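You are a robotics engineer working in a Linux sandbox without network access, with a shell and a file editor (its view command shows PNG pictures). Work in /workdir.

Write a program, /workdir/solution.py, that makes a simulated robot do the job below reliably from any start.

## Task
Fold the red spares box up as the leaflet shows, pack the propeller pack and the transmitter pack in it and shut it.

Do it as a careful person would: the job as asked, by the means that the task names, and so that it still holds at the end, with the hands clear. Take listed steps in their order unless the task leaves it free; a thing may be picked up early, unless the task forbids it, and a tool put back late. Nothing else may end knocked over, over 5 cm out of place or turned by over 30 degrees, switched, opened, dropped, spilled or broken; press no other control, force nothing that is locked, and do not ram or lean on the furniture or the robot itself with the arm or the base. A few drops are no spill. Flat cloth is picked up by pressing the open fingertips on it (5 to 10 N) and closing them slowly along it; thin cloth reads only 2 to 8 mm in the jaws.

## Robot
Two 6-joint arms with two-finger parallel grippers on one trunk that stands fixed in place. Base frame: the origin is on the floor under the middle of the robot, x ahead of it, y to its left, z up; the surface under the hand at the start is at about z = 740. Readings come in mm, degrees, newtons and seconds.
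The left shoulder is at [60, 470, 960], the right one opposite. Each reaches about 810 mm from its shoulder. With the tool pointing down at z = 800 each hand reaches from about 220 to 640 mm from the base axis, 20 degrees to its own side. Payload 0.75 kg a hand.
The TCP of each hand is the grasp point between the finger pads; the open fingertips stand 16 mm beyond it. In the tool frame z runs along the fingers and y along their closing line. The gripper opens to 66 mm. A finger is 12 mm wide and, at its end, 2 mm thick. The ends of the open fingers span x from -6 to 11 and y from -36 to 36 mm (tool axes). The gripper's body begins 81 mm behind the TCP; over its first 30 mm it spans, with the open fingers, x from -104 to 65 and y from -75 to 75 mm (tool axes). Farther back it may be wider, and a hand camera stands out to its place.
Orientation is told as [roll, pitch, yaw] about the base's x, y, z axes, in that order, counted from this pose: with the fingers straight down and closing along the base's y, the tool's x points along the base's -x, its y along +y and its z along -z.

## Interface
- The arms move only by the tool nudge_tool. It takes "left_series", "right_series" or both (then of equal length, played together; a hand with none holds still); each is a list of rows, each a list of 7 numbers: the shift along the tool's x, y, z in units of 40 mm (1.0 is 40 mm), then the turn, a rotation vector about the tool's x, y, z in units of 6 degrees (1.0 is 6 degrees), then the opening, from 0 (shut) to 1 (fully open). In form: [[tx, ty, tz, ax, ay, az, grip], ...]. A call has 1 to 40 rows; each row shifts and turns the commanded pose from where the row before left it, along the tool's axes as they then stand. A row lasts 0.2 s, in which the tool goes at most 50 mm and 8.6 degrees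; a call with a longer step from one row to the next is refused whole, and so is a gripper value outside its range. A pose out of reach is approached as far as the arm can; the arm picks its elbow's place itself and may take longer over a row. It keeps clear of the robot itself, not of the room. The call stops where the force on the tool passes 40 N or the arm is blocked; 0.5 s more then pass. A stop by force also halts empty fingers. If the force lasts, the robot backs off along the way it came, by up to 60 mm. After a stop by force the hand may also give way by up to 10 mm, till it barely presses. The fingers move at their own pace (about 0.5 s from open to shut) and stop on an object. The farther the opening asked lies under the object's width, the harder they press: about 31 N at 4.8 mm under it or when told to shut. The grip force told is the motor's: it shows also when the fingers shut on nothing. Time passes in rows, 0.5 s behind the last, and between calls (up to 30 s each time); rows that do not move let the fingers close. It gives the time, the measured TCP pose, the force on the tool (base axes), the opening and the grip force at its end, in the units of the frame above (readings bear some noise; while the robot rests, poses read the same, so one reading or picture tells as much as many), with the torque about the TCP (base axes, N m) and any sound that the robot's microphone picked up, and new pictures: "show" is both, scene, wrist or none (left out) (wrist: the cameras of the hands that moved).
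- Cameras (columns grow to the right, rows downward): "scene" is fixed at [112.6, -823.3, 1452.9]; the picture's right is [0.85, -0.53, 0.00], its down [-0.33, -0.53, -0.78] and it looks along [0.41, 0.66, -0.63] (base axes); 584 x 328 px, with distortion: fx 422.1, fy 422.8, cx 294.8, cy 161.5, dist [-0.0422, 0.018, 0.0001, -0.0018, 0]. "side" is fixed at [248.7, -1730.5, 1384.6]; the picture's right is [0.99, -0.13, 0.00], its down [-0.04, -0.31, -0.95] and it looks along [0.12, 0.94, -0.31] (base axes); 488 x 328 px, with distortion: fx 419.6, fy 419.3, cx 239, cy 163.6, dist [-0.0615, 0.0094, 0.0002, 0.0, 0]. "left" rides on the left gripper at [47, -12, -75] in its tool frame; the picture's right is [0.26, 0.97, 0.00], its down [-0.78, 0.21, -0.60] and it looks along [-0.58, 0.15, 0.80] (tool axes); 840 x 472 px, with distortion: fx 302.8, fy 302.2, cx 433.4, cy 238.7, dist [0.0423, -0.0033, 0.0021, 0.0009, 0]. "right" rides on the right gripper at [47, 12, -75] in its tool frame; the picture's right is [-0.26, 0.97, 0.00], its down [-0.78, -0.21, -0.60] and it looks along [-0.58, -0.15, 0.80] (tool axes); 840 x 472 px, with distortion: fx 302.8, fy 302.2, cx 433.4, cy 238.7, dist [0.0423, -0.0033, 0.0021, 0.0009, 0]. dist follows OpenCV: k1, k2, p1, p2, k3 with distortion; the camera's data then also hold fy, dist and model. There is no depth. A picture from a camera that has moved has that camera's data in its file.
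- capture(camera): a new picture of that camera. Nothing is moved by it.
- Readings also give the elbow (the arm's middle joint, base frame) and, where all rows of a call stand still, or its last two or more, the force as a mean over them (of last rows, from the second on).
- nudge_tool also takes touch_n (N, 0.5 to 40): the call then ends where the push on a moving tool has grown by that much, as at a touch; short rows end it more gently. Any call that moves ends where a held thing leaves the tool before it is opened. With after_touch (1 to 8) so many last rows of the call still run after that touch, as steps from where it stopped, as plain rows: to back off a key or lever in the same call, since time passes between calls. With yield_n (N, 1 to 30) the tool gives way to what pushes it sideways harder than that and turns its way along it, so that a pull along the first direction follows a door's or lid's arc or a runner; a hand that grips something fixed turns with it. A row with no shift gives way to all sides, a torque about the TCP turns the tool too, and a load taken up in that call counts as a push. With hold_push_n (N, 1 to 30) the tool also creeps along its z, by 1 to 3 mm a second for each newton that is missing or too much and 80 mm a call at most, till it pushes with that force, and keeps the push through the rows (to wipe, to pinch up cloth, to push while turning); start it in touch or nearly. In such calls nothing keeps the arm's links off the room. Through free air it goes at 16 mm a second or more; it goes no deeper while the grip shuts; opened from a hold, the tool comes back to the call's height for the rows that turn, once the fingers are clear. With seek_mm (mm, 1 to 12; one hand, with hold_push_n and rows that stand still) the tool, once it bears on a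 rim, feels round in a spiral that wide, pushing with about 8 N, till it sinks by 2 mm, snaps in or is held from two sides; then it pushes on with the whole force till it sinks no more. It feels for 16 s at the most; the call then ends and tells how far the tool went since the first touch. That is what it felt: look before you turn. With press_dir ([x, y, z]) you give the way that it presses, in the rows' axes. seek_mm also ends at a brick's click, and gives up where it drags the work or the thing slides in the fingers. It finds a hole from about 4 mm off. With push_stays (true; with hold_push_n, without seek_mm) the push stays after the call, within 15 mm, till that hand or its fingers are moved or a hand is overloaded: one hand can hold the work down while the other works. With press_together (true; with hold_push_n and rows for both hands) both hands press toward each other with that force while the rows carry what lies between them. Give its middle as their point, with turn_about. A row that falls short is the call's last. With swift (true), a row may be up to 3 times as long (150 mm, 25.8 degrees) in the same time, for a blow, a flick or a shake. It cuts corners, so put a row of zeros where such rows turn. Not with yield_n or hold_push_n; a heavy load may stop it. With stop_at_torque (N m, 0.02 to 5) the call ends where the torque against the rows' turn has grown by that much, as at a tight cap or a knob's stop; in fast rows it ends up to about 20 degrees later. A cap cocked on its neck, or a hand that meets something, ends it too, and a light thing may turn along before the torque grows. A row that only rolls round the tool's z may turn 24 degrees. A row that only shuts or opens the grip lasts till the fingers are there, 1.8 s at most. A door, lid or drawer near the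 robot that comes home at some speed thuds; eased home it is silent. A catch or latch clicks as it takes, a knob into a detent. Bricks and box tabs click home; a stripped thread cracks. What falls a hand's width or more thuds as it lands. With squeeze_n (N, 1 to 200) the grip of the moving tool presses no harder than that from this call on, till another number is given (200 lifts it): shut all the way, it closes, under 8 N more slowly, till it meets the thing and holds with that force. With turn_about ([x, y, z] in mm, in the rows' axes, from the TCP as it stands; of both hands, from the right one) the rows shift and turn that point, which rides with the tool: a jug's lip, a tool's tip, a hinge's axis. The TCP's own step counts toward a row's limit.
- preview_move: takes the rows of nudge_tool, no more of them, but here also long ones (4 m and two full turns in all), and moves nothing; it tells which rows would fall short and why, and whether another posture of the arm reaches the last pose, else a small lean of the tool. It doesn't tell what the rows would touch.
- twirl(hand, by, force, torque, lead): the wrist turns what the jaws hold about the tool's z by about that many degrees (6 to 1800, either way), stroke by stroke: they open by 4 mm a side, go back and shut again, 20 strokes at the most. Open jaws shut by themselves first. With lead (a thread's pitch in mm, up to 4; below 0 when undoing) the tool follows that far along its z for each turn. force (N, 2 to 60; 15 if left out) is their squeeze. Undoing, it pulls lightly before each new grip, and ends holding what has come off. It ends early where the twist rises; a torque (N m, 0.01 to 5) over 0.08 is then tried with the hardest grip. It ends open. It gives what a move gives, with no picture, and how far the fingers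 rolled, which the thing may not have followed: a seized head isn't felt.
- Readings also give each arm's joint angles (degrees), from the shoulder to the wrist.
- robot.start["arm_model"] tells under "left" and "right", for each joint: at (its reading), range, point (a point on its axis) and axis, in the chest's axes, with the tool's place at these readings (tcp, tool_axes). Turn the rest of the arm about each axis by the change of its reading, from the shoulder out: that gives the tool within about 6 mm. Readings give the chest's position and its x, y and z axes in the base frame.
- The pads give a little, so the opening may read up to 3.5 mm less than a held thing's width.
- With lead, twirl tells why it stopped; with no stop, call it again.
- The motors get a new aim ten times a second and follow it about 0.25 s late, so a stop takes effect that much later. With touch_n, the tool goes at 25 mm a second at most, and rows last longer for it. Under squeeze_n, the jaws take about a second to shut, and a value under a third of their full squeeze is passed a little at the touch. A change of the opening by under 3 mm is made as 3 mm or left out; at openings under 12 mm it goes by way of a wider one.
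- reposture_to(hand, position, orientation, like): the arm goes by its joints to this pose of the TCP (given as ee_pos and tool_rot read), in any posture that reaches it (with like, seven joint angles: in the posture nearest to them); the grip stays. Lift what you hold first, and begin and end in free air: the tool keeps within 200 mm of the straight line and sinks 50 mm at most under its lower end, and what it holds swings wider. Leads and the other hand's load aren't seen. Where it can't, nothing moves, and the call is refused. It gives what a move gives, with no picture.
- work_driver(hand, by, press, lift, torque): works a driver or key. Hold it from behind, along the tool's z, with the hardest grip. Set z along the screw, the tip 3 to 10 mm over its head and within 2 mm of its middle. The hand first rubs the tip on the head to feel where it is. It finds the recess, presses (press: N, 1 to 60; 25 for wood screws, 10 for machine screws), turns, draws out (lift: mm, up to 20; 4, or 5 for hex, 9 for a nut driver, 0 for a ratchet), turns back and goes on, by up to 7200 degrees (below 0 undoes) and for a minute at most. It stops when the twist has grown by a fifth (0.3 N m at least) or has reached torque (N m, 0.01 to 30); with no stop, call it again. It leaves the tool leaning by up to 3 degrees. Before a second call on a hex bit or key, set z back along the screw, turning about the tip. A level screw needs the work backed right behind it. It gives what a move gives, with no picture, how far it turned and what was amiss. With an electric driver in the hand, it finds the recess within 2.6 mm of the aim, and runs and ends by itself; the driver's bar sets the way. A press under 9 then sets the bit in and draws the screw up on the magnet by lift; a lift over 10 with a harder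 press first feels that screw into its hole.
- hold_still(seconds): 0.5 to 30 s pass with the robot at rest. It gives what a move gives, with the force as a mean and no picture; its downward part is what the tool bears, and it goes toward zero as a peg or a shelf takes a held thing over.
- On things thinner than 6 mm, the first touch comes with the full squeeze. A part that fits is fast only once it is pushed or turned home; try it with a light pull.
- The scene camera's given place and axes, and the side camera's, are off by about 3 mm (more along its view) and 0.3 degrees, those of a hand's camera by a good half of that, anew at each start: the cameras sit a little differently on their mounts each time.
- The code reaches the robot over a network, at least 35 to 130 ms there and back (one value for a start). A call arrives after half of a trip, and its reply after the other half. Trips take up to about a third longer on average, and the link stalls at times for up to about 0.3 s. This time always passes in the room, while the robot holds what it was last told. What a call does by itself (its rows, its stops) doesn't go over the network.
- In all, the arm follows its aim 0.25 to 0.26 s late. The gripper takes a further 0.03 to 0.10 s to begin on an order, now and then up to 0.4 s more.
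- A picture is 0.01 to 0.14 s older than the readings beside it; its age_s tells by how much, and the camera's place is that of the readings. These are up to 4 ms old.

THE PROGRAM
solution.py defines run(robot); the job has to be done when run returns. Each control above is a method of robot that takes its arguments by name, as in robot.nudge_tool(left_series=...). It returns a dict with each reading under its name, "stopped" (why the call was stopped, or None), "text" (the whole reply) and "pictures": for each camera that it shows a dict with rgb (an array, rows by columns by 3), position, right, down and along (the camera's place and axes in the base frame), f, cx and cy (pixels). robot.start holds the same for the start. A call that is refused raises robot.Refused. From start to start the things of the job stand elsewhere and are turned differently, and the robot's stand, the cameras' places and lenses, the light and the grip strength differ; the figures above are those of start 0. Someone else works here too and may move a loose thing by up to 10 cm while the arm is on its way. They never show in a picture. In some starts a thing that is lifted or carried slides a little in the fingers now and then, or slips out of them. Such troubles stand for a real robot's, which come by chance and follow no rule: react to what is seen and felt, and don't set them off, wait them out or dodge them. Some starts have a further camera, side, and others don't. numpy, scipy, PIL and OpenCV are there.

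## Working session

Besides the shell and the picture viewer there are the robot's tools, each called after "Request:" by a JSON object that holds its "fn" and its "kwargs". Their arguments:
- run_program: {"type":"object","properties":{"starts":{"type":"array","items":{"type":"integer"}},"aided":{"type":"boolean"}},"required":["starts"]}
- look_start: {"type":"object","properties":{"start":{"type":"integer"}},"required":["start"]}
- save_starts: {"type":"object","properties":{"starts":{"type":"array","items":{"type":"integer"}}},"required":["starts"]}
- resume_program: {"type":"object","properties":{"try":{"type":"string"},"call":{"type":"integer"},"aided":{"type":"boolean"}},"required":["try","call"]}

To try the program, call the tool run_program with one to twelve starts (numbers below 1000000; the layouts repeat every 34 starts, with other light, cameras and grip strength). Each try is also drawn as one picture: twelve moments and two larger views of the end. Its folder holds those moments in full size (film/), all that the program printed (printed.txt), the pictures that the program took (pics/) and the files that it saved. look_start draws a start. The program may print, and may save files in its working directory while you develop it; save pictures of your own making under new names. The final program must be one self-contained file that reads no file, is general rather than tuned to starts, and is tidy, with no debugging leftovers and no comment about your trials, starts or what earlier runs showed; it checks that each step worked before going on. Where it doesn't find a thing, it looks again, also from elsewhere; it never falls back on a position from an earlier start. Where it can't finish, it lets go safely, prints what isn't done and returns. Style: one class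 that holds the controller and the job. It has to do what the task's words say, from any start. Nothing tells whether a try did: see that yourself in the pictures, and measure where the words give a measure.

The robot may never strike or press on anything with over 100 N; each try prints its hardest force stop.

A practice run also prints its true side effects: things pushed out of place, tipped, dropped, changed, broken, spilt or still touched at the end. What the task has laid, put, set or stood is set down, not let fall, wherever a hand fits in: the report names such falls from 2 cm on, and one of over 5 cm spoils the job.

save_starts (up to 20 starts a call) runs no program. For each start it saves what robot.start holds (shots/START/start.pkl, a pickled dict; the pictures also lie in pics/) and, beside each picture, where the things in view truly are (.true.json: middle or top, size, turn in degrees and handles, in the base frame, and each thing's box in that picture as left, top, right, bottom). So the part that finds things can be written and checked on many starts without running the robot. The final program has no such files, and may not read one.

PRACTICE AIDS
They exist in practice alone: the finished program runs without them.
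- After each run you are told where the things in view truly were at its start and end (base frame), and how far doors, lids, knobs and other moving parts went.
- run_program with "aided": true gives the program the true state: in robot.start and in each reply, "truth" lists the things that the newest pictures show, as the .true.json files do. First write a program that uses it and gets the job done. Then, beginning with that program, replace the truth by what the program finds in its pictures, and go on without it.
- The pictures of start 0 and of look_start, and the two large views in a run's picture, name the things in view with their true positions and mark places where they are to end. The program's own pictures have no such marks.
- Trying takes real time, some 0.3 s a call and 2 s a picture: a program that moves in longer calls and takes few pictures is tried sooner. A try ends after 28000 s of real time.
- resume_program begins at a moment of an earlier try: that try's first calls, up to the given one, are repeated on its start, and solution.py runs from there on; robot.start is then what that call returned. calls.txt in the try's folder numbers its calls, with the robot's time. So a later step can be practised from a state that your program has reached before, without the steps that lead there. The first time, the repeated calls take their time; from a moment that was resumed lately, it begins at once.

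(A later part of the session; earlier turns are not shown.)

Request:
{"fn": "run_program", "kwargs": {"starts": [17], "aided": true}}

```text
start 17: the program ran to its end; ended at 32 s after 38 calls; force stops 0; side effects: none; picture: runs/003_start17/film.png
truly, at the start (base frame, mm): red spares box middle [361.0, -15.0, 741.0], turned 180.0 degrees; propeller pack middle [392.0, 272.0, 749.0], turned -150.0 degrees; red spares box inside top [361.0, -17.0, 743.0], turned 180.0 degrees; transmitter pack middle [654.0, 157.0, 749.0], turned 97.0 degrees; red spares box right side middle [249.0, -15.0, 741.0], turned to 0.0 degrees (shut 90.0, open 0.0); red spares box right back ear middle [249.0, -122.0, 741.0], turned to 0.0 degrees (shut 90.0, open 0.0); red spares box back wall middle [361.0, -122.0, 741.0], turned to -0.0 degrees (shut 90.0, open 0.0); red spares box right front ear middle [249.0, 93.0, 741.0], turned to -0.0 degrees (shut 90.0, open 0.0); red spares box front wall middle [361.0, 92.0, 741.0], turned to -0.0 degrees (shut 90.0, open 0.0); red spares box right lid wing middle [259.0, -227.0, 741.0], turned to 0.0 degrees (shut 90.0, open 0.0); red spares box lid middle [361.0, -224.0, 741.0], turned to 0.0 degrees (shut 90.0, open 0.0); red spares box wall top middle [361.0, 121.0, 741.0], turned to -0.0 degrees (shut 90.0, open 0.0); red spares box left side middle [473.0, -15.0, 741.0], turned to 0.0 degrees (shut 90.0, open 0.0); red spares box left back ear middle [473.0, -122.0, 741.0], turned to 0.0 degrees (shut 90.0, open 0.0); red spares box inner wall middle [361.0, 150.0, 741.0], turned to -0.0 degrees (shut 90.0, open 0.0); red spares box left front ear middle [473.0, 92.0, 741.0], turned to -0.0 degrees (shut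 90.0, open 0.0)
truly, at the end (base frame, mm): red spares box middle [361.0, -15.0, 741.0], turned 180.0 degrees; propeller pack middle [392.0, 272.0, 749.0], turned -150.0 degrees; red spares box inside top [361.0, -17.0, 743.0], turned 180.0 degrees; transmitter pack middle [654.0, 157.0, 749.0], turned 97.0 degrees; red spares box right side middle [249.0, -15.0, 741.0], turned to 0.0 degrees (shut 90.0, open 0.0); red spares box right back ear middle [249.0, -122.0, 741.0], turned to 0.0 degrees (shut 90.0, open 0.0); red spares box back wall middle [361.0, -122.0, 741.0], turned to -0.0 degrees (shut 90.0, open 0.0); red spares box right front ear middle [249.0, 93.0, 741.0], turned to -0.0 degrees (shut 90.0, open 0.0); red spares box front wall middle [361.0, 92.0, 741.0], turned to -0.0 degrees (shut 90.0, open 0.0); red spares box left side middle [473.0, -15.0, 741.0], turned to 0.0 degrees (shut 90.0, open 0.0); red spares box right lid wing middle [259.0, -227.0, 741.0], turned to 0.0 degrees (shut 90.0, open 0.0); red spares box lid middle [361.0, -224.0, 741.0], turned to 0.0 degrees (shut 90.0, open 0.0); red spares box wall top middle [361.0, 121.0, 741.0], turned to -0.0 degrees (shut 90.0, open 0.0); red spares box left back ear middle [473.0, -122.0, 741.0], turned to 0.0 degrees (shut 90.0, open 0.0); red spares box inner wall middle [361.0, 150.0, 741.0], turned to -0.0 degrees (shut 90.0, open 0.0); red spares box left front ear middle [473.0, 92.0, 741.0], turned to -0.0 degrees (shut 90.0, open 0.0)
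truly, parts that move: red spares box right side turns from 90 (shut) to 0 (open) degrees: 0 at the start, 0 to 0 on the way, 0 at the end; red spares box right back ear turns from 90 (shut) to 0 (open) degrees: 0 at the start, 0 to 0 on the way, 0 at the end; red spares box back wall turns from 90 (shut) to 0 (open) degrees: -0 at the start, -0 to -0 on the way, -0 at the end; red spares box right front ear turns from 90 (shut) to 0 (open) degrees: -0 at the start, -0 to -0 on the way, -0 at the end; red spares box front wall turns from 90 (shut) to 0 (open) degrees: -0 at the start, -0 to -0 on the way, -0 at the end; red spares box right lid wing turns from 90 (shut) to 0 (open) degrees: 0 at the start, 0 to 0 on the way, 0 at the end; red spares box lid turns from 90 (shut) to 0 (open) degrees: 0 at the start, 0 to 0 on the way, 0 at the end; red spares box wall top turns from 90 (shut) to 0 (open) degrees: -0 at the start, -0 to -0 on the way, -0 at the end
open': [90.0, 0.0]}, {'name': 'red spares box right back ear', 'centre': [249.0, -122.0, 741.0], 'handles': [[253.0, -144.0, 741.0]], 'moves': 'turns', 'axis': [-1.0, 0.0, 0.0], 'pivot': [248.0, -93.0, 741.0], 'now': 0.0, 'shut_open': [90.0, 0.0]}, {'name': 'red spares box back wall', 'centre': [361.0, -122.0, 741.0], 'moves': 'turns', 'axis': [-1.0, 0.0, 0.0], 'pivot': [361.0, -97.0, 741.0], 'now': -0.0, 'shut_open': [90.0, 0.0]}, {'name': 'red spares box right front ear', 'centre': [249.0, 93.0, 741.0], 'handles': [[253.0, 115.0, 741.0]], 'moves': 'turns', 'axis': [1.0, 0.0, 0.0], 'pivot': [248.0, 63.0, 741.0], 'now': -0.0, 'shut_open': [90.0, 0.0]}, {'name': 'red spares box front wall', 'centre': [361.0, 92.0, 741.0], 'moves': 'turns', 'axis': [1.0, 0.0, 0.0], 'pivot': [361.0, 67.0, 741.0], 'now': -0.0, 'shut_open':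 [90.0, 0.0]}, {'name': 'red spares box right lid wing', 'centre': [259.0, -227.0, 741.0], 'handles': [[244.0, -239.0, 741.0]], 'moves': 'turns', 'axis': [0.0, 1.0, 0.0], 'pivot': [279.0, -224.0, 741.0], 'now': 0.0, 'shut_open': [90.0, 0.0]}, {'name': 'red spares box left side', 'centre': [473.0, -15.0, 741.0], 'moves': 'turns', 'axis': [0.0, -1.0, 0.0], 'pivot': [447.0, -15.0, 741.0], 'now': 0.0, 'shut_open': [90.0, 0.0]}, {'name': 'red spares box lid', 'centre': [361.0, -224.0, 741.0], 'moves': 'turns', 'axis': [-1.0, 0.0, 0.0], 'pivot': [361.0, -148.0, 741.0], 'now': 0.0, 'shut_open': [90.0, 0.0]}, {'name': 'red spares box wall top', 'centre': [361.0, 121.0, 741.0], 'moves': 'turns', 'axis': [1.0, 0.0, 0.0], 'pivot': [361.0, 118.0, 741.0], 'now': -0.0, 'shut_open': [90.0, 0.0]}, {'name': 'red spares box left back ear', 'centre': [473.0, -122.0, 741.0], 'handles': [[462.0, -144.0, 741.0]], 'moves': 'turns', 'axis': [-1.0, 0.0, 0.0], 'pivot': [473.0, -93.0, 741.0], 'now': 0.0, 'shut_open': [90.0, 0.0]}, {'name': 'red spares box inner wall', 'centre': [361.0, 150.0, 741.0], 'handles': [[361.0, 167.0, 741.0]], 'moves': 'turns', 'axis': [1.0, 0.0, 0.0], 'pivot': [361.0, 124.0, 741.0], 'now': -0.0, 'shut_open': [90.0, 0.0]}, {'name': 'red spares box left front ear', 'centre': [473.0, 92.0, 741.0], 'handles': [[463.0, 115.0, 741.0]], 'moves': 'turns', 'axis': [1.0, 0.0, 0.0], 'pivot': [474.0, 63.0, 741.0], 'now': -0.0, 'shut_open': [90.0, 0.0]}], 'pictures': {}}
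pitch 32.0 None [296.9, -53.9, 827.7] [-2.0, -29.1, 0.4] [4.1, 10.6, -2.3] 66.0 [400.7, 257.7, 1020.0] [0.4, 0.6, -0.1]
dict_keys(['stopped', 'text', 'taken', 'truth', 'pictures']) taken
```

```bash
cd /workdir; ls -R runs/003_start17 | head -60; cut -c1-400 runs/003_start17/printed.txt; head -20 runs/003_start17/calls.txt | cut -c1-200
```

```text
runs/003_start17:
calls.txt
film
film.png
pics
printed.txt
solution.py

runs/003_start17/film:
00_0s.png
01_5s.png
02_5s.png
03_11s.png
04_16s.png
05_16s.png
06_22s.png
07_22s.png
08_27s.png
09_30s.png
10_30s.png
11_32s.png

runs/003_start17/pics:
000_left.json
000_left.png
000_right.json
000_right.png
000_scene.json
000_scene.png
000_side.json
000_side.png
040_right.json
040_right.png
040_scene.json
040_scene.png
042_right.json
042_right.png
043_left.json
043_left.png
dict_keys(['stopped', 'text', 't', 'left_ee_pos', 'left_tool_rot', 'left_contact_force', 'left_torque', 'left_finger_gap', 'left_grip_force', 'left_joint angles', 'left_elbow', 'right_ee_pos', 'right_tool_rot', 'right_contact_force', 'right_torque', 'right_finger_gap', 'right_grip_force', 'right_joint angles', 'right_elbow', 'chest position', 'chest axes', 'truth', 'pictures', 'arm_model'])
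start 0.0 None [285.0, -50.6, 945.0] [-0.7, 0.4, 0.1] [0.2, 0.5, -0.2] 66.0 [400.3, 257.7, 1019.7] [0.3, 0.6, -0.1]
zero 0.8 None [285.0, -50.5, 945.0] [-0.7, 0.4, 0.1] [2.2, 3.1, 1.1] 66.0 [400.3, 257.7, 1019.7] [0.3, 0.6, -0.1]
t: 0.8
left_ee_pos: [400.3, 257.7, 1019.7]
left_tool_rot: [0.3, 0.6, -0.1]
left_contact_force: [-2.1, 2.5, -1.0]
left_mean force: [-1.82, 1.25, -1.53]
left_torque: [-0.08, -0.1, -0.01]
left_finger_gap: 66.0
left_grip_force: 0.1
left_joint angles: [31.9, 8.8, 0.0, 86.5, 0.1, 85.4, 31.8]
left_elbow: [149.2, 415.1, 1247.0]
right_ee_pos: [285.0, -50.5, 945.0]
right_tool_rot: [-0.7, 0.4, 0.1]
right_contact_force: [2.2, 3.1, 1.1]
right_mean force: [1.19, 2.19, 1.14]
right_torque: [-0.19, 0.09, -0.02]
right_finger_gap: 66.0
right_grip_force: 0.1
right_joint angles: [61.8, 25.9, 0.0, 75.5, 0.0, 79.5, 61.7]
right_elbow: [147.0, -307.3, 1204.1]
right joints allow a turn about the tool's z of: [110.0, -230.0]
chest position: [0.1, -0.1, 960.0]
chest axes: [[1.0, 0.0, 0.0], [0.0, 1.0, 0.0], [0.0, 0.0, 1.0]]
dict_keys(['stopped', 'text', 't', 'left_ee_pos', 'left_tool_rot', 'left_contact_force', 'left_mean force', 'left_torque', 'left_finger_gap', 'left_grip_force', 'left_joint angles', 'left_elbow', 'right_ee_pos', 'right_tool_rot', 'right_contact_force', 'right_mean force', 'right_torque', 'right_finger_gap', 'right_grip_force', 'right_joint angles', 'right_elbow', "right joints allow a turn about t
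zero 1.9 None [285.0, -50.5, 944.9] [-0.7, 0.4, 0.1] [0.9, 2.9, 1.4] 66.0 [400.4, 257.7, 1019.8] [0.3, 0.6, -0.1]
zero 3.1 None [285.0, -50.5, 944.8] [-0.7, 0.4, 0.1] [1.2, 1.9, 1.3] 66.0 [400.4, 257.7, 1019.9] [0.3, 0.6, -0.1]
zero 4.3 None [285.0, -50.6, 944.7] [-0.7, 0.4, 0.1] [0.7, 1.8, 0.9] 66.0 [400.4, 257.7, 1020.0] [0.3, 0.6, -0.1]
down40 5.2 None [285.1, -50.0, 913.0] [0.2, -0.1, 0.0] [1.6, 1.9, 3.2] 66.0 [400.5, 257.7, 1020.0] [0.3, 0.6, -0.1]
down40 6.2 None [285.8, -49.4, 874.2] [0.2, -0.1, 0.0] [1.3, 3.0, 2.7] 66.0 [400.5, 257.7, 1020.0] [0.3, 0.6, -0.1]
down40 7.2 None [285.8, -49.1, 833.9] [0.2, -0.1, 0.0] [1.0, 2.4, 3.6] 66.0 [400.5, 257.7, 1020.1] [0.3, 0.6, -0.1]
zero 8.4 None [285.8, -49.2, 833.0] [0.2, -0.1, 0.0] [1.4, 2.2, 3.6] 66.0 [400.5, 257.7, 1020.1] [0.3, 0.6, -0.1]
zero 9.5 None [285.7, -49.4, 832.6] [0.1, -0.1, 0.0] [0.9, 1.1, 2.4] 66.0 [400.5, 257.7, 1020.1] [0.3, 0.6, -0.1]
zero 10.7 None [285.5, -49.6, 832.2] [0.1, -0.1, 0.0] [1.0, 0.9, 2.8] 66.0 [400.6, 257.7, 1020.1] [0.3, 0.6, -0.1]
up2 11.5 None [285.4, -49.8, 832.0] [0.1, 0.0, 0.0] [0.7, 2.7, 2.3] 66.0 [400.6, 257.7, 1020.1] [0.3, 0.6, -0.1]
up2 12.2 None [285.0, -50.6, 831.8] [-0.1, 0.1, 0.0] [-1.1, -1.1, -0.1] 66.0 [400.6, 257.7, 1020.1] [0.4, 0.6, -0.1]
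up2 13.0 None [284.6, -51.3, 831.9] [-0.4, 0.2, 0.0] [-1.4, -3.7, -0.1] 66.0 [400.6, 257.7, 1020.1] [0.4, 0.6, -0.1]
up2 13.8 None [284.3, -51.8, 832.0] [-0.5, 0.3, 0.0] [-1.4, -3.6, -1.4] 66.0 [400.6, 257.7, 1020.1] [0.4, 0.6, -0.1]
up2 14.6 None [284.0, -52.5, 832.3] [-0.7, 0.4, 0.0] [-0.2, -1.6, -1.7] 66.0 [400.6, 257.7, 1020.1] [0.4, 0.6, -0.1]
up2 15.3 None [283.6, -53.3, 832.2] [-1.0, 0.5, 0.0] [-1.7, -2.7, -2.2] 66.0 [400.6, 257.7, 1020.1] [0.4, 0.6, -0.1]
fw2 16.1 None [283.5, -53.5, 832.4] [-1.1, 0.6, 0.0] [-3.9, -5.8, -2.0] 66.0 [400.6, 257.7, 1020.1] [0.4, 0.6, -0.1]
fw2 16.9 None [285.4, -53.7, 833.6] [-1.0, 0.5, 0.0] [-4.3, -6.0, -2.6] 66.0 [400.6, 257.7, 1020.1] [0.4, 0.6, -0.1]
fw2 17.6 None [287.2, -53.5, 835.3] [-0.9, 0.5, 0.0] [-4.6, -7.0, -2.1] 66.0 [400.6, 257.7, 1020.1] [0.4, 0.6, -0.1]
fw2 18.4 None [290.3, -53.2, 836.9] [-0.7, 0.4, 0.1] [-4.5, -7.9, -1.0] 66.0 [400.6, 257.7, 1020.1] [0.4, 0.6, -0.1]
fw2 19.2 None [292.5, -52.9, 837.9] [-0.6, 0.3, 0.1] [-5.3, -7.5, 0.0] 66.0 [400.6, 257.7, 1020.1] [0.4, 0.6, -0.1]
fw2 20.0 None [295.4, -52.0, 840.1] [-0.3, 0.2, 0.0] [-6.3, -9.1, 0.2] 66.0 [400.6, 257.7, 1020.1] [0.4, 0.6, -0.1]
l2 20.7 None [296.3, -50.9, 840.5] [-0.2, 0.1, 0.0] [-5.4, -10.1, -0.5] 66.0 [400.6, 257.7, 1020.1] [0.4, 0.6, -0.1]
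l2 21.5 None [297.5, -49.1, 840.6] [-0.2, 0.1, 0.0] [-4.9, -10.1, 0.3] 66.0 [400.6, 257.7, 1020.1] [0.4, 0.6, -0.1]
l2 22.3 None [298.1, -47.8, 840.8] [-0.2, 0.1, 0.0] [-6.4, -10.5, -0.5] 66.0 [400.6, 257.7, 1020.1] [0.4, 0.6, -0.1]
l2 23.1 None [298.4, -46.1, 840.8] [-0.2, 0.1, 0.1] [-5.4, -9.2, 0.3] 66.0 [400.6, 257.7, 1020.1] [0.4, 0.6, -0.1]
l2 23.8 None [297.7, -43.1, 840.1] [-0.2, 0.1, 0.1] [-4.5, -9.7, -0.8] 66.0 [400.6, 257.7, 1020.1] [0.4, 0.6, -0.1]
l2 24.6 None [297.7, -41.2, 840.8] [-0.2, 0.1, 0.1] [-4.5, -10.0, 0.2] 66.0 [400.6, 257.7, 1020.1] [0.4, 0.6, -0.1]
r2 25.4 None [297.7, -40.8, 840.8] [-0.2, 0.1, 0.1] [-0.7, -1.8, 1.3] 66.0 [400.6, 257.7, 1020.1] [0.4, 0.6, -0.1]
r2 26.1 None [297.1, -41.7, 839.5] [-0.4, 0.2, 0.1] [2.6, 5.3, 2.0] 66.0 [400.6, 257.7, 1020.0] [0.4, 0.6, -0.1]
r2 26.9 None [296.0, -44.1, 836.9] [-0.7, 0.4, 0.1] [3.3, 7.4, 0.6] 66.0 [400.6, 257.7, 1020.0] [0.4, 0.6, -0.1]
r2 27.7 None [295.3, -46.1, 834.9] [-0.9, 0.5, 0.1] [3.6, 7.4, 0.0] 66.0 [400.6, 257.7, 1020.0] [0.4, 0.6, -0.1]
r2 28.4 None [294.5, -49.1, 831.5] [-1.2, 0.7, 0.1] [4.8, 8.9, -0.5] 66.0 [400.6, 257.7, 1020.0] [0.4, 0.6, -0.1]
r2 29.2 None [294.7, -52.2, 828.9] [-1.5, 0.9, 0.0] [4.3, 9.3, -1.1] 66.0 [400.6, 257.7, 1020.0] [0.4, 0.6, -0.1]
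shut 30.4 None [294.6, -52.7, 829.0] [-1.6, 0.9, 0.0] [4.6, 8.9, -1.6] 0.0 [400.6, 257.7, 1020.0] [0.4, 0.6, -0.1]
t: 30.4
left_ee_pos: [400.6, 257.7, 1020.0]
left_tool_rot: [0.4, 0.6, -0.1]
left_contact_force: [0.5, 0.2, 0.0]
left_mean force: [-0.25, 0.13, 0.09]
left_torque: [-0.02, 0.0, 0.02]
left_finger_gap: 66.0
left_grip_force: 0.2
left_joint angles: [31.9, 8.9, 0.0, 86.3, 0.0, 85.5, 31.8]
left_elbow: [148.8, 414.0, 1247.0]
right_ee_pos: [294.6, -52.7, 829.0]
right_tool_rot: [-1.6, 0.9, 0.0]
right_contact_force: [4.6, 8.9, -1.6]
right_mean force: [3.17, 6.49, -1.85]
right_torque: [-0.2, 0.12, -0.01]
right_finger_gap: 0.0
right_grip_force: 22.6
right_joint angles: [60.7, 35.1, 0.0, 83.3, 0.0, 63.5, 60.6]
right_elbow: [168.0, -276.9, 1171.1]
right joints allow a turn about the tool's z of: [110.0, -230.0]
chest position: [0.1, -0.1, 960.0]
chest axes: [[1.0, 0.0, 0.0], [0.0, 1.0, 0.0], [0.0, 0.0, 1.0]]
[{'name': 'red spares box', 'centre': [361.0, -15.0, 741.0], 'size': [173.0, 163.0, 3.0], 'yaw': 180.0, 'tilt': 0, 'foot_top_z': [740.0, 743.0]}, {'name': 'propeller pack', 'centre': [392.0, 272.0, 749.0], 'size': [134.0, 40.0, 18.0], 'yaw': -150.0, 'tilt': 0, 'foot_top_z': [740.0, 758.0]}, {'name': 'red spares box inside', 'top': [361.0, -17.0, 743.0], 'size': [146.0, 126.0], 'yaw': 180.0}, {'nam
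{'stopped': None, 'text': 'right hand would fall short: row 2 (row 2: joint 2 at its end (1 is at the shoulder); short by 608.0 mm and 0.0 degrees; no clear posture reaches the last pose from here)', 'right hand would fall short': 'row 2 (row 2: joint 2 at its end (1 is at the shoulder); short by 608.0 mm and 0.0 degrees; no clear posture reaches the last pose from here)', 'truth': [{'name': 'red 
pitch 32.0 None [296.9, -53.9, 827.7] [-2.0, -29.1, 0.4] [4.1, 10.6, -2.3] 66.0 [400.7, 257.7, 1020.0] [0.4, 0.6, -0.1]
dict_keys(['stopped', 'text', 'taken', 'truth', 'pictures']) taken
1 0.8 s nudge_tool
2 1.9 s nudge_tool
3 3.1 s nudge_tool
4 4.3 s nudge_tool
5 5.2 s nudge_tool
6 6.2 s nudge_tool
7 7.2 s nudge_tool
8 8.4 s nudge_tool
9 9.5 s nudge_tool
10 10.7 s nudge_tool
11 11.5 s nudge_tool
12 12.2 s nudge_tool
13 13.0 s nudge_tool
14 13.8 s nudge_tool
15 14.6 s nudge_tool
16 15.3 s nudge_tool
17 16.1 s nudge_tool
18 16.9 s nudge_tool
19 17.6 s nudge_tool
20 18.4 s nudge_tool
```

View /workdir/runs/003_start17/film.png

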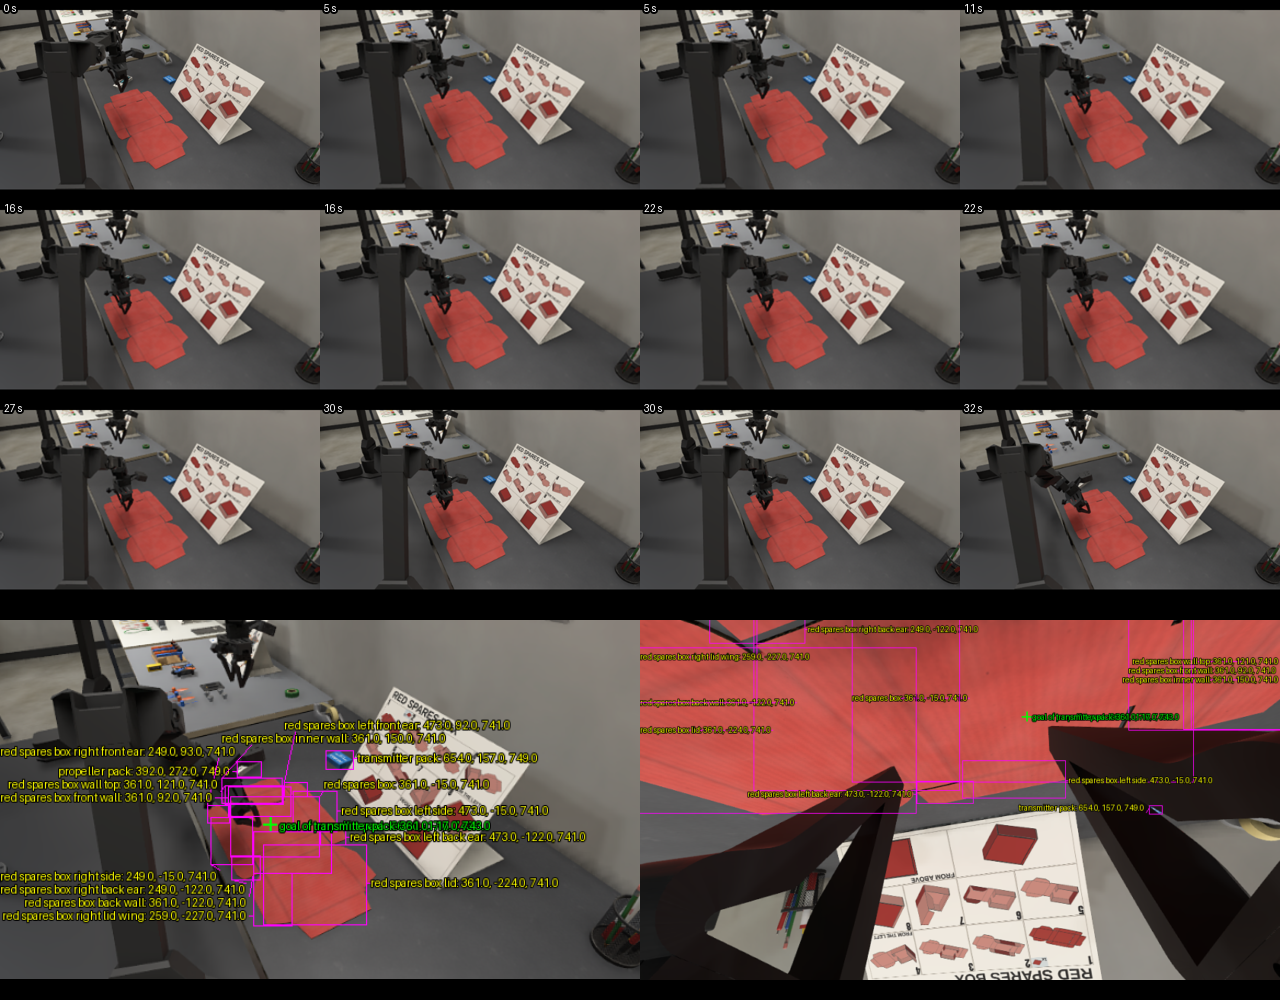

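```bash
cd /workdir; mkdir -p dev; cat > dev/kin.py <<'EOF'
import numpy as np, cv2
from scipy.spatial.transform import Rotation as Rot
R0=np.diag([-1.,1,-1])
def rot_of(rpy): return Rot.from_euler('xyz',rpy,degrees=True).as_matrix()@R0
def rpy_of(R): return Rot.from_matrix(R@R0).as_euler('xyz',degrees=True)
def rv(v): return cv2.Rodrigues(np.radians(np.asarray(v,float)))[0]
def logR(R): return np.degrees(Rot.from_matrix(R).as_rotvec())
def Rx(a): return rv([a,0,0])
def Ry(a): return rv([0,a,0])
def Rz(a): return rv([0,0,a])
SG={'left':-1,'right':1}
def SH(side): return np.array([60.,-470.*SG[side],960.])
LW=199.8
def fk(side,q,full=False):
    """q: 6 joint angles as read (deg)"""
    s=SG[side]
    A=Rz(s*q[0]); B=A@Ry(q[1]); el=SH(side)+B@[60,0,300]
    C=B@Ry(q[2]-90); w=el+C@[300,0,0]
    D=C@Rx(s*q[3]); E=D@Ry(q[4]); F=E@Rx(s*q[5])
    p=w+F@[LW,0,0]
    R=F@np.array([[0,0,1],[0,1,0],[-1,0,0.]])
    if full:
        ax=[np.array([0,0,s*1.]),A[:,1],A[:,1],s*C[:,0],D[:,1],s*E[:,0]]
        pt=[SH(side),SH(side),el,w,w,w]
        return p,R,ax,pt
    return p,R
def ik(side,p,R,near=None):
    s=SG[side]
    w=p-LW*R[:,2]-SH(side)
    q0=np.degrees(np.arctan2(w[1],w[0])); r=np.hypot(w[0],w[1]); d=np.hypot(r,w[2])
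    a=np.hypot(60,300); b=300.
    c=(a*a+d*d-b*b)/(2*a*d)
    if c>1: return None
    up=np.degrees(np.arctan2(w[2],r)+np.arccos(c))
    q1=90-up-np.degrees(np.arctan2(60,300))
    er,ez=a*np.cos(np.radians(up)),a*np.sin(np.radians(up))
    fe=np.degrees(np.arctan2(w[2]-ez,r-er))
    q2=90-q1-fe
    C=Rz(q0)@Ry(-fe)
    F=R@np.array([[0,0,1],[0,1,0],[-1,0,0.]]).T
    M=C.T@F
    q4=np.degrees(np.arccos(np.clip(M[0,0],-1,1)))
    q3=np.degrees(np.arctan2(M[1,0],-M[2,0])); q5=np.degrees(np.arctan2(M[0,1],M[0,2]))
    q=np.array([s*q0,q1,q2,s*q3,q4,s*q5])
    if near is not None:
        alt=q.copy(); alt[3]+=180; alt[4]*=-1; alt[5]+=180
        best=None
        for c in (q,alt):
            c=c.copy()
            for j in (3,5): c[j]=near[j]+(c[j]-near[j]+180)%360-180
            if best is None or np.abs(c-near).sum()<np.abs(best-near).sum(): best=c
        q=best
    return q
def jac(side,q):
    p,R,ax,pt=fk(side,q,True)
    return np.array([np.r_[np.cross(a,p-o),a] for a,o in zip(ax,pt)]).T
def q_of(r,side):
    j=r[side+'_joint angles']; return np.array(j[:2]+j[3:])
def pose_of(r,side): return np.array(r[side+'_ee_pos'],float),rot_of(r[side+'_tool_rot'])
def Kof(pic): return np.array([[pic['f'],0,pic['cx']],[0,pic.get('fy',pic['f']),pic['cy']],[0,0,1.]])
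def cam_of(pic):
    R=np.array([pic['right'],pic['down'],pic['along']],float).T
    u,_,vt=np.linalg.svd(R)
    return np.array(pic['position'],float),u@vt
def project(pic,P,cam=None):
    c,R=cam if cam is not None else cam_of(pic)
    X=(np.asarray(P,float)-c)@R
    z=np.maximum(X[...,2],1e-3); x=X[...,0]/z; y=X[...,1]/z
    k1,k2,p1,p2,k3=pic['dist']; r2=x*x+y*y
    rr=np.minimum(r2,6.0); g=1+k1*rr+k2*rr*rr+k3*rr**3
    xd=x*g+2*p1*x*y+p2*(r2+2*x*x); yd=y*g+p1*(r2+2*y*y)+2*p2*x*y
    return np.stack([xd*pic['f']+pic['cx'],yd*pic['fy']+pic['cy']],-1),X[...,2]
def rays(pic,uv,cam=None):
    c,R=cam if cam is not None else cam_of(pic)
    n=cv2.undistortPointsIter(np.asarray(uv,float).reshape(-1,1,2),Kof(pic),np.array(pic['dist'],float),None,None,(3,30,1e-9)).reshape(-1,2)
    return c,np.c_[n,np.ones(len(n))]@R.T
EOF
python3 - <<'EOF'
import sys; sys.path.insert(0,'dev')
from kin import *
import pickle
np.set_printoptions(suppress=True,precision=2,linewidth=200)
for i in range(6):
    d=pickle.load(open(f'shots/{i}/start.pkl','rb'))
    for s in ('left','right'):
        q=np.array(d['arm_model'][s]['at']); q=np.r_[q[:2],q[3:]]
        p,R=fk(s,q); pm,Rm=pose_of(d,s)
        c,Rc=cam_of(d['pictures'][s])
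        print(s,p-pm,logR(Rm.T@R),ik(s,p,R)-q, Rm.T@(c-pm), logR(Rm.T@Rc), d[s+'_tool_rot'], d['pictures'][s]['f'],d['pictures'][s]['rgb'].shape)
EOF
```

```text
left [ 0.15 -0.44 -0.16] [0.04 0.   0.08] [-0.  0. -0.  0.  0.  0.] [ 46.62 -11.89 -74.63] [-31.08 -24.02  72.5 ] [0.7, 0.4, 0.0] 302.8 (472, 840, 3)
right [ 0.11  0.27 -0.02] [-0.05  0.07 -0.  ] [-0. -0.  0. -0. -0. -0.] [ 47.61  12.94 -75.08] [-25.6  -33.32 100.92] [-0.4, 0.5, 0.2] 302.8 (472, 840, 3)
left [ 0.16 -0.48 -0.21] [-0.04  0.07  0.04] [ 0. -0.  0.  0. -0.  0.] [ 47.07 -12.23 -75.13] [-31.23 -24.04  72.42] [0.8, 0.3, -0.1] 302.8 (472, 840, 3)
right [0.36 0.1  0.2 ] [ 0.02  0.07 -0.09] [ 0. -0. -0.  0.  0.  0.] [ 47.69  12.24 -75.29] [-25.73 -33.44 100.71] [-0.2, 0.3, 0.0] 302.8 (472, 840, 3)
left [ 0.37 -0.26 -0.18] [-0.    0.04  0.04] [-0.  0.  0.  0. -0.  0.] [ 47.53 -12.69 -74.76] [-31.34 -24.01  72.3 ] [0.3, 0.5, -0.1] 302.8 (472, 840, 3)
right [ 0.22  0.37 -0.2 ] [ 0.03  0.01 -0.03] [ 0. -0.  0. -0. -0.  0.] [ 46.83  12.   -75.02] [-25.9  -33.41 100.69] [-0.6, 0.5, 0.1] 302.8 (472, 840, 3)
left [ 0.23 -0.27 -0.13] [-0.03  0.06  0.04] [ 0.  0.  0. -0.  0. -0.] [ 47.6  -12.36 -74.96] [-31.23 -23.92  72.41] [0.4, 0.4, -0.1] 302.8 (472, 840, 3)
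right [ 0.08  0.52 -0.05] [-0.05  0.09 -0.07] [ 0.  0. -0.  0. -0.  0.] [ 47.22  12.02 -74.9 ] [-25.72 -33.24 100.76] [-0.6, 0.4, 0.0] 302.8 (472, 840, 3)
left [-0.01 -0.26 -0.29] [0.05 0.06 0.07] [-0. -0.  0.  0.  0. -0.] [ 47.62 -13.09 -74.73] [-31.07 -24.06  72.46] [0.7, 0.4, 0.0] 302.8 (472, 840, 3)
right [ 0.59  0.02 -0.12] [ 0.03  0.05 -0.06] [ 0.  0. -0.  0.  0. -0.] [ 46.23  12.18 -74.8 ] [-25.63 -33.46 100.74] [0.0, 0.5, 0.1] 302.8 (472, 840, 3)
left [-0.   -0.34 -0.19] [-0.04  0.07  0.09] [ 0.  0. -0.  0.  0.  0.] [ 46.62 -13.09 -74.84] [-31.12 -24.01  72.47] [0.7, 0.4, 0.0] 302.8 (472, 840, 3)
right [ 0.37  0.14 -0.23] [ 0.01  0.06 -0.08] [ 0.  0.  0.  0. -0.  0.] [ 46.72  13.08 -74.77] [-25.6  -33.43 100.75] [-0.4, 0.4, 0.0] 302.8 (472, 840, 3)
```

```bash
cd /workdir; cat > dev/ctl0.py <<'EOF'
import numpy as np, pickle
from kin import *
from scipy.spatial.transform import Slerp
np.set_printoptions(suppress=True,precision=1,linewidth=200)
def tool(yaw=0,lean=0,toward=0):
    """fingers down, turned by yaw; then the fingers lean so that they point toward the azimuth"""
    return Rz(toward)@Ry(-lean)@Rz(-toward)@Rz(yaw)@R0
class Ctl:
    def __init__(s,robot):
        s.r=robot; s.last=robot.start; s.log=[]
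        s.cmd={h:pose_of(s.last,h) for h in SG}; s.grip={h:s.last[h+'_finger_gap']/66 for h in SG}
    def line(s,a,b,n):
        w=logR(a[1].T@b[1])
        return [(a[0]+(b[0]-a[0])*t,a[1]@rv(w*t)) for t in np.arange(1,n+1)/n]
    def rows(s,h,poses,grip):
        p,R=s.cmd[h]; out=[]
        for P,Q in poses:
            out.append([*map(float,R.T@(P-p)/40),*map(float,logR(R.T@Q)/6),float(grip)]); p,R=P,Q
        s.cmd[h]=(p,R); return out
    def go(s,step=30,turn=6,settle=1,show=None,grip={},opts={},**tg):
        n=1
        tg={h:(np.array(t[0],float),t[1]) for h,t in tg.items()}
        for h,(p,R) in tg.items():
            n=max(n,np.linalg.norm(p-s.cmd[h][0])/step,np.linalg.norm(logR(R.T@s.cmd[h][1]))/turn)
        n=int(np.ceil(n)); s.grip.update(grip)
        paths={h:s.line(s.cmd[h],t,n)+[t]*settle for h,t in tg.items()}
        N=n+settle
        for k in range(0,N,40):
            a={h+'_series':s.rows(h,paths[h][k:k+40],s.grip[h]) for h in tg}
            if show and k+40>=N: a['show']=show
            r=s.r.nudge_tool(**a,**opts); s.last=r
            if r['stopped']: print('STOP',r['stopped']); break
        s.log.append((dict(s.cmd),r)); return r
    def save(s,name='log.pkl'): pickle.dump(s.log,open(name,'wb'))
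EOF
cat > solution.py <<'EOF'
import sys; sys.path.insert(0,'/workdir/dev')
from ctl0 import *
def run(robot):
    c=Ctl(robot); rng=np.random.default_rng(1)
    b=np.array([t for t in robot.start['truth'] if t['name']=='red spares box'][0]['centre'])
    park={'left':([300,330,1000],tool()),'right':([300,-330,1000],tool())}
    c.go(**park)
    for h in ('right','left'):
        s=SG[h]
        for i in range(24):
            while True:
                R=tool(rng.uniform(-100,100)+s*40,rng.uniform(0,40),rng.uniform(-110,110)+s*55)
                p=b+[rng.uniform(-90,60),rng.uniform(-150,100),rng.uniform(70,200)]
                q=ik(h,p,R)
                if q is not None and q[2]>25 and abs(q[5])<165 and abs(q[3])<90 and 20<q[4]<120 and (p-200*R[:,2])[0]>200: break
            r=c.go(**{h:(p,R)},show='wrist',settle=2)
            print(h,q_of(r,h)-ik(h,*c.cmd[h],q_of(r,h)),np.array(r[h+'_contact_force']), pose_of(r,h)[0]-p)
        c.go(**{h:park[h]})
    c.save()
EOF
```

```text
(no output)
```

Request:
{"fn": "run_program", "kwargs": {"starts": [17]}}

```text
start 17: the program crashed; ended at 0 s after 0 calls; force stops 0; side effects: none; picture: runs/004_start17/film.png
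truly, at the start (base frame, mm): red spares box middle [361.0, -15.0, 741.0], turned 180.0 degrees; propeller pack middle [392.0, 272.0, 749.0], turned -150.0 degrees; red spares box inside top [361.0, -17.0, 743.0], turned 180.0 degrees; transmitter pack middle [654.0, 157.0, 749.0], turned 97.0 degrees; red spares box right side middle [249.0, -15.0, 741.0], turned to 0.0 degrees (shut 90.0, open 0.0); red spares box right back ear middle [249.0, -122.0, 741.0], turned to 0.0 degrees (shut 90.0, open 0.0); red spares box back wall middle [361.0, -122.0, 741.0], turned to -0.0 degrees (shut 90.0, open 0.0); red spares box right front ear middle [249.0, 93.0, 741.0], turned to -0.0 degrees (shut 90.0, open 0.0); red spares box front wall middle [361.0, 92.0, 741.0], turned to -0.0 degrees (shut 90.0, open 0.0); red spares box right lid wing middle [259.0, -227.0, 741.0], turned to 0.0 degrees (shut 90.0, open 0.0); red spares box lid middle [361.0, -224.0, 741.0], turned to 0.0 degrees (shut 90.0, open 0.0); red spares box wall top middle [361.0, 121.0, 741.0], turned to -0.0 degrees (shut 90.0, open 0.0); red spares box left side middle [473.0, -15.0, 741.0], turned to 0.0 degrees (shut 90.0, open 0.0); red spares box left back ear middle [473.0, -122.0, 741.0], turned to 0.0 degrees (shut 90.0, open 0.0); red spares box inner wall middle [361.0, 150.0, 741.0], turned to -0.0 degrees (shut 90.0, open 0.0); red spares box left front ear middle [473.0, 92.0, 741.0], turned to -0.0 degrees (shut 90.0, open 0.0)
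truly, at the end (base frame, mm): red spares box middle [361.0, -15.0, 741.0], turned 180.0 degrees; propeller pack middle [392.0, 272.0, 749.0], turned -150.0 degrees; red spares box inside top [361.0, -17.0, 743.0], turned 180.0 degrees; transmitter pack middle [654.0, 157.0, 749.0], turned 97.0 degrees; red spares box right side middle [249.0, -15.0, 741.0], turned to 0.0 degrees (shut 90.0, open 0.0); red spares box right back ear middle [249.0, -122.0, 741.0], turned to 0.0 degrees (shut 90.0, open 0.0); red spares box back wall middle [361.0, -122.0, 741.0], turned to -0.0 degrees (shut 90.0, open 0.0); red spares box right front ear middle [249.0, 93.0, 741.0], turned to -0.0 degrees (shut 90.0, open 0.0); red spares box front wall middle [361.0, 92.0, 741.0], turned to -0.0 degrees (shut 90.0, open 0.0); red spares box right lid wing middle [259.0, -227.0, 741.0], turned to 0.0 degrees (shut 90.0, open 0.0); red spares box lid middle [361.0, -224.0, 741.0], turned to 0.0 degrees (shut 90.0, open 0.0); red spares box wall top middle [361.0, 121.0, 741.0], turned to -0.0 degrees (shut 90.0, open 0.0); red spares box left side middle [473.0, -15.0, 741.0], turned to 0.0 degrees (shut 90.0, open 0.0); red spares box left back ear middle [473.0, -122.0, 741.0], turned to 0.0 degrees (shut 90.0, open 0.0); red spares box inner wall middle [361.0, 150.0, 741.0], turned to -0.0 degrees (shut 90.0, open 0.0); red spares box left front ear middle [473.0, 92.0, 741.0], turned to -0.0 degrees (shut 90.0, open 0.0)
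truly, parts that move: red spares box right side turns from 90 (shut) to 0 (open) degrees: 0 at the start, 0 to 0 on the way, 0 at the end; red spares box right back ear turns from 90 (shut) to 0 (open) degrees: 0 at the start, 0 to 0 on the way, 0 at the end; red spares box back wall turns from 90 (shut) to 0 (open) degrees: -0 at the start, -0 to -0 on the way, -0 at the end; red spares box right front ear turns from 90 (shut) to 0 (open) degrees: -0 at the start, -0 to -0 on the way, -0 at the end; red spares box front wall turns from 90 (shut) to 0 (open) degrees: -0 at the start, -0 to -0 on the way, -0 at the end; red spares box right lid wing turns from 90 (shut) to 0 (open) degrees: 0 at the start, 0 to 0 on the way, 0 at the end; red spares box lid turns from 90 (shut) to 0 (open) degrees: 0 at the start, 0 to 0 on the way, 0 at the end; red spares box wall top turns from 90 (shut) to 0 (open) degrees: -0 at the start, -0 to -0 on the way, -0 at the end
Traceback (most recent call last):
  File "solution.py", line 5, in run
    b=np.array([t for t in robot.start['truth'] if t['name']=='red spares box'][0]['centre'])
                           ~~~~~~~~~~~^^^^^^^^^
KeyError: 'truth'
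```

Request:
{"fn": "run_program", "kwargs": {"starts": [17], "aided": true}}

```text
start 17: the program ran to its end; ended at 210 s after 51 calls; force stops 0; side effects: none; picture: runs/005_start17/film.png
truly, at the start (base frame, mm): red spares box middle [361.0, -15.0, 741.0], turned 180.0 degrees; propeller pack middle [392.0, 272.0, 749.0], turned -150.0 degrees; red spares box inside top [361.0, -17.0, 743.0], turned 180.0 degrees; transmitter pack middle [654.0, 157.0, 749.0], turned 97.0 degrees; red spares box right side middle [249.0, -15.0, 741.0], turned to 0.0 degrees (shut 90.0, open 0.0); red spares box right back ear middle [249.0, -122.0, 741.0], turned to 0.0 degrees (shut 90.0, open 0.0); red spares box back wall middle [361.0, -122.0, 741.0], turned to -0.0 degrees (shut 90.0, open 0.0); red spares box right front ear middle [249.0, 93.0, 741.0], turned to -0.0 degrees (shut 90.0, open 0.0); red spares box front wall middle [361.0, 92.0, 741.0], turned to -0.0 degrees (shut 90.0, open 0.0); red spares box right lid wing middle [259.0, -227.0, 741.0], turned to 0.0 degrees (shut 90.0, open 0.0); red spares box lid middle [361.0, -224.0, 741.0], turned to 0.0 degrees (shut 90.0, open 0.0); red spares box wall top middle [361.0, 121.0, 741.0], turned to -0.0 degrees (shut 90.0, open 0.0); red spares box left side middle [473.0, -15.0, 741.0], turned to 0.0 degrees (shut 90.0, open 0.0); red spares box left back ear middle [473.0, -122.0, 741.0], turned to 0.0 degrees (shut 90.0, open 0.0); red spares box inner wall middle [361.0, 150.0, 741.0], turned to -0.0 degrees (shut 90.0, open 0.0); red spares box left front ear middle [473.0, 92.0, 741.0], turned to -0.0 degrees (shut 90.0, open 0.0)
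truly, at the end (base frame, mm): red spares box middle [361.0, -15.0, 741.0], turned 180.0 degrees; propeller pack middle [392.0, 272.0, 749.0], turned -150.0 degrees; red spares box inside top [361.0, -17.0, 743.0], turned 180.0 degrees; transmitter pack middle [654.0, 157.0, 749.0], turned 97.0 degrees; red spares box lid flap middle [361.0, -322.0, 741.0], turned to 0.0 degrees (shut 90.0, open 0.0); red spares box right lid wing middle [259.0, -227.0, 741.0], turned to 0.0 degrees (shut 90.0, open 0.0); red spares box lid middle [361.0, -224.0, 741.0], turned to 0.0 degrees (shut 90.0, open 0.0); red spares box inner wall middle [361.0, 150.0, 741.0], turned to -0.0 degrees (shut 90.0, open 0.0); red spares box left lid wing middle [462.0, -228.0, 741.0], turned to 0.0 degrees (shut 90.0, open 0.0); red spares box wall top middle [361.0, 121.0, 741.0], turned to -0.0 degrees (shut 90.0, open 0.0); red spares box right back ear middle [249.0, -122.0, 741.0], turned to 0.0 degrees (shut 90.0, open 0.0); red spares box back wall middle [361.0, -122.0, 741.0], turned to -0.0 degrees (shut 90.0, open 0.0); red spares box right front ear middle [249.0, 93.0, 741.0], turned to -0.0 degrees (shut 90.0, open 0.0); red spares box front wall middle [361.0, 92.0, 741.0], turned to -0.0 degrees (shut 90.0, open 0.0); red spares box left back ear middle [473.0, -122.0, 741.0], turned to 0.0 degrees (shut 90.0, open 0.0); red spares box left front ear middle [473.0, 92.0, 741.0], turned to -0.0 degrees (shut 90.0, open 0.0)
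truly, parts that move: red spares box right side turns from 90 (shut) to 0 (open) degrees: 0 at the start, 0 to 0 on the way, 0 at the end; red spares box right back ear turns from 90 (shut) to 0 (open) degrees: 0 at the start, 0 to 0 on the way, 0 at the end; red spares box back wall turns from 90 (shut) to 0 (open) degrees: -0 at the start, -0 to -0 on the way, -0 at the end; red spares box right front ear turns from 90 (shut) to 0 (open) degrees: -0 at the start, -0 to -0 on the way, -0 at the end; red spares box front wall turns from 90 (shut) to 0 (open) degrees: -0 at the start, -0 to -0 on the way, -0 at the end; red spares box right lid wing turns from 90 (shut) to 0 (open) degrees: 0 at the start, 0 to 0 on the way, 0 at the end; red spares box lid turns from 90 (shut) to 0 (open) degrees: 0 at the start, 0 to 0 on the way, 0 at the end; red spares box wall top turns from 90 (shut) to 0 (open) degrees: -0 at the start, -0 to -0 on the way, -0 at the end
6 -0.1  0.6 -0.1] [ 4.5  8.  -1.4] [ 0.3 -0.4 -5.7]
right [-0.1 -0.7  0.4  0.3 -0.1 -0.3] [-6.1 -9.7 -0.5] [-0.3 -1.3  4.9]
right [-0.2 -0.5  0.2  0.1  0.1  0.6] [-3.3 -4.3  1.4] [ 0.9 -1.   4.6]
right [ 0.1  0.9 -0.4 -0.   0.1  0.2] [ 5.4  8.1 -0.6] [-0.4  0.4 -5. ]
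right [ 0.2 -0.5  0.  -0.   0.5 -0.1] [ -7.  -12.3  -0.4] [-2.1  0.1  4.9]
right [ 0.3  1.2 -0.6 -0.4  0.4  0.8] [ 6.8  7.8 -1.5] [-2.1  0.1 -7.7]
right [ 0.1 -0.7  0.1 -0.1  0.3  0.2] [-5.1 -8.7 -0.5] [-1.1 -0.3  5.5]
right [ 0.1 -0.7  0.6  0.1 -0.2  0.2] [-10.   -9.   -2.5] [-2.  -0.   4.3]
right [-0.2 -0.7 -0.3  0.2 -0.2 -0.4] [-1.4 -2.2  1.8] [2.3 2.6 6.7]
right [-0.1 -0.4  0.1  0.3  0.6 -0.2] [-3.8 -8.2  2.3] [-0.1 -2.4  3.5]
right [ 0.4  1.2  0.1 -0.1  0.1  0.6] [ 0.6  0.4 -4.6] [ -3.6   0.6 -10.3]
left [-0.  -0.1  0.3 -0.7  0.3  0. ] [-3.8 13.  -1.1] [ 1.5  3.3 -0.5]
left [ 0.  -0.2  0.  -0.2 -0.1  0.1] [-9.   9.1  0.8] [0.4 0.5 1.8]
left [-0.1 -0.1 -0.2 -0.2  0.3 -0.3] [-5.8 12.2 -1.9] [1.4 1.2 1.9]
left [ 0.2  1.7  0.2 -0.8  0.1  0.3] [-2.3  2.4 -4.7] [ -1.2   3.7 -15.8]
left [-0.2  0.  -0.3 -0.6  0.1 -0. ] [-0.9  3.3  1. ] [3.4 0.3 2.1]
left [ 0.1 -0.1  0.  -0.4  0.4 -0.1] [-5.  10.6  1.3] [-0.4  1.   0.9]
left [ 0.  -0.1 -1.  -0.4  0.5 -0. ] [ 1.7 -3.   2.5] [ 3.6 -3.5  6.3]
left [-0.2  0.2 -0.3 -0.4  0.1  0.4] [-9.2 14.8 -0.1] [2.3 1.3 0.8]
left [ 0.1  1.4 -2.6 -0.5  1.8  0.2] [-10.9  17.1   0.7] [ 0.2  0.1 -0.4]
left [ 0.2  2.8 -1.5 -0.7  0.4 -0. ] [ 11.5 -15.2  -2.3] [ -0.1   1.3 -19.8]
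left [ 0.1  0.7 -1.7 -0.7  1.2  0.4] [-8.8 11.6  1.2] [1.7 0.5 0.7]
left [-0.   2.6 -1.2 -1.1  0.5  0.3] [  9.5 -13.9  -3.1] [  1.2   4.1 -19.7]
left [ 0.2  1.1 -2.3 -0.4  1.2  0.9] [-11.   10.5  -2.6] [ 0.8 -1.2  1.1]
left [-0.1  0.8 -1.7 -1.2  1.7  1.1] [-10.3  16.5   2.7] [ 1.9  1.9 -0.7]
left [ 0.   2.4 -1.1 -0.9  0.9  0.6] [ 3.6 -8.3 -3.6] [  1.3   1.9 -18.3]
left [-0.   0.6 -1.  -0.8  0.6 -0.3] [-1.9  7.9  0.2] [3.  0.4 0. ]
left [ 0.3  0.3 -0.9 -0.7  0.9  0.5] [-11.4  13.9  -1.5] [-0.2  0.2  1.6]
left [-0.1  1.9 -0.8 -0.9  0.5  0.7] [ 6.4 -8.3 -3.7] [  1.7   3.4 -11.2]
left [ 0.1 -0.1 -0.1 -0.9  0.3  0.2] [-8.4 15.9 -1.5] [1.9 2.1 1. ]
left [ 0.1 -0.1 -1.4 -1.5  1.   1.4] [0.3 0.  3.4] [ 3.5 -0.3  6.7]
left [-0.1  2.2 -1.5 -1.2  1.2  0.8] [  7.9 -12.2  -3. ] [  1.1   4.3 -16.6]
left [ 0.3  2.1  0.  -0.9  0.1  0.1] [-0.2 -1.6 -4.7] [ -1.3   3.2 -18.7]
left [-0.   0.3 -0.6 -1.3  0.5  0.7] [-8.6 14.9 -2.8] [3.1 1.9 0.2]
left [ 0.3  2.  -1.3 -1.3  0.9  0.5] [ 9.5 -9.8 -0.6] [  0.4  -1.1 -13.1]
```

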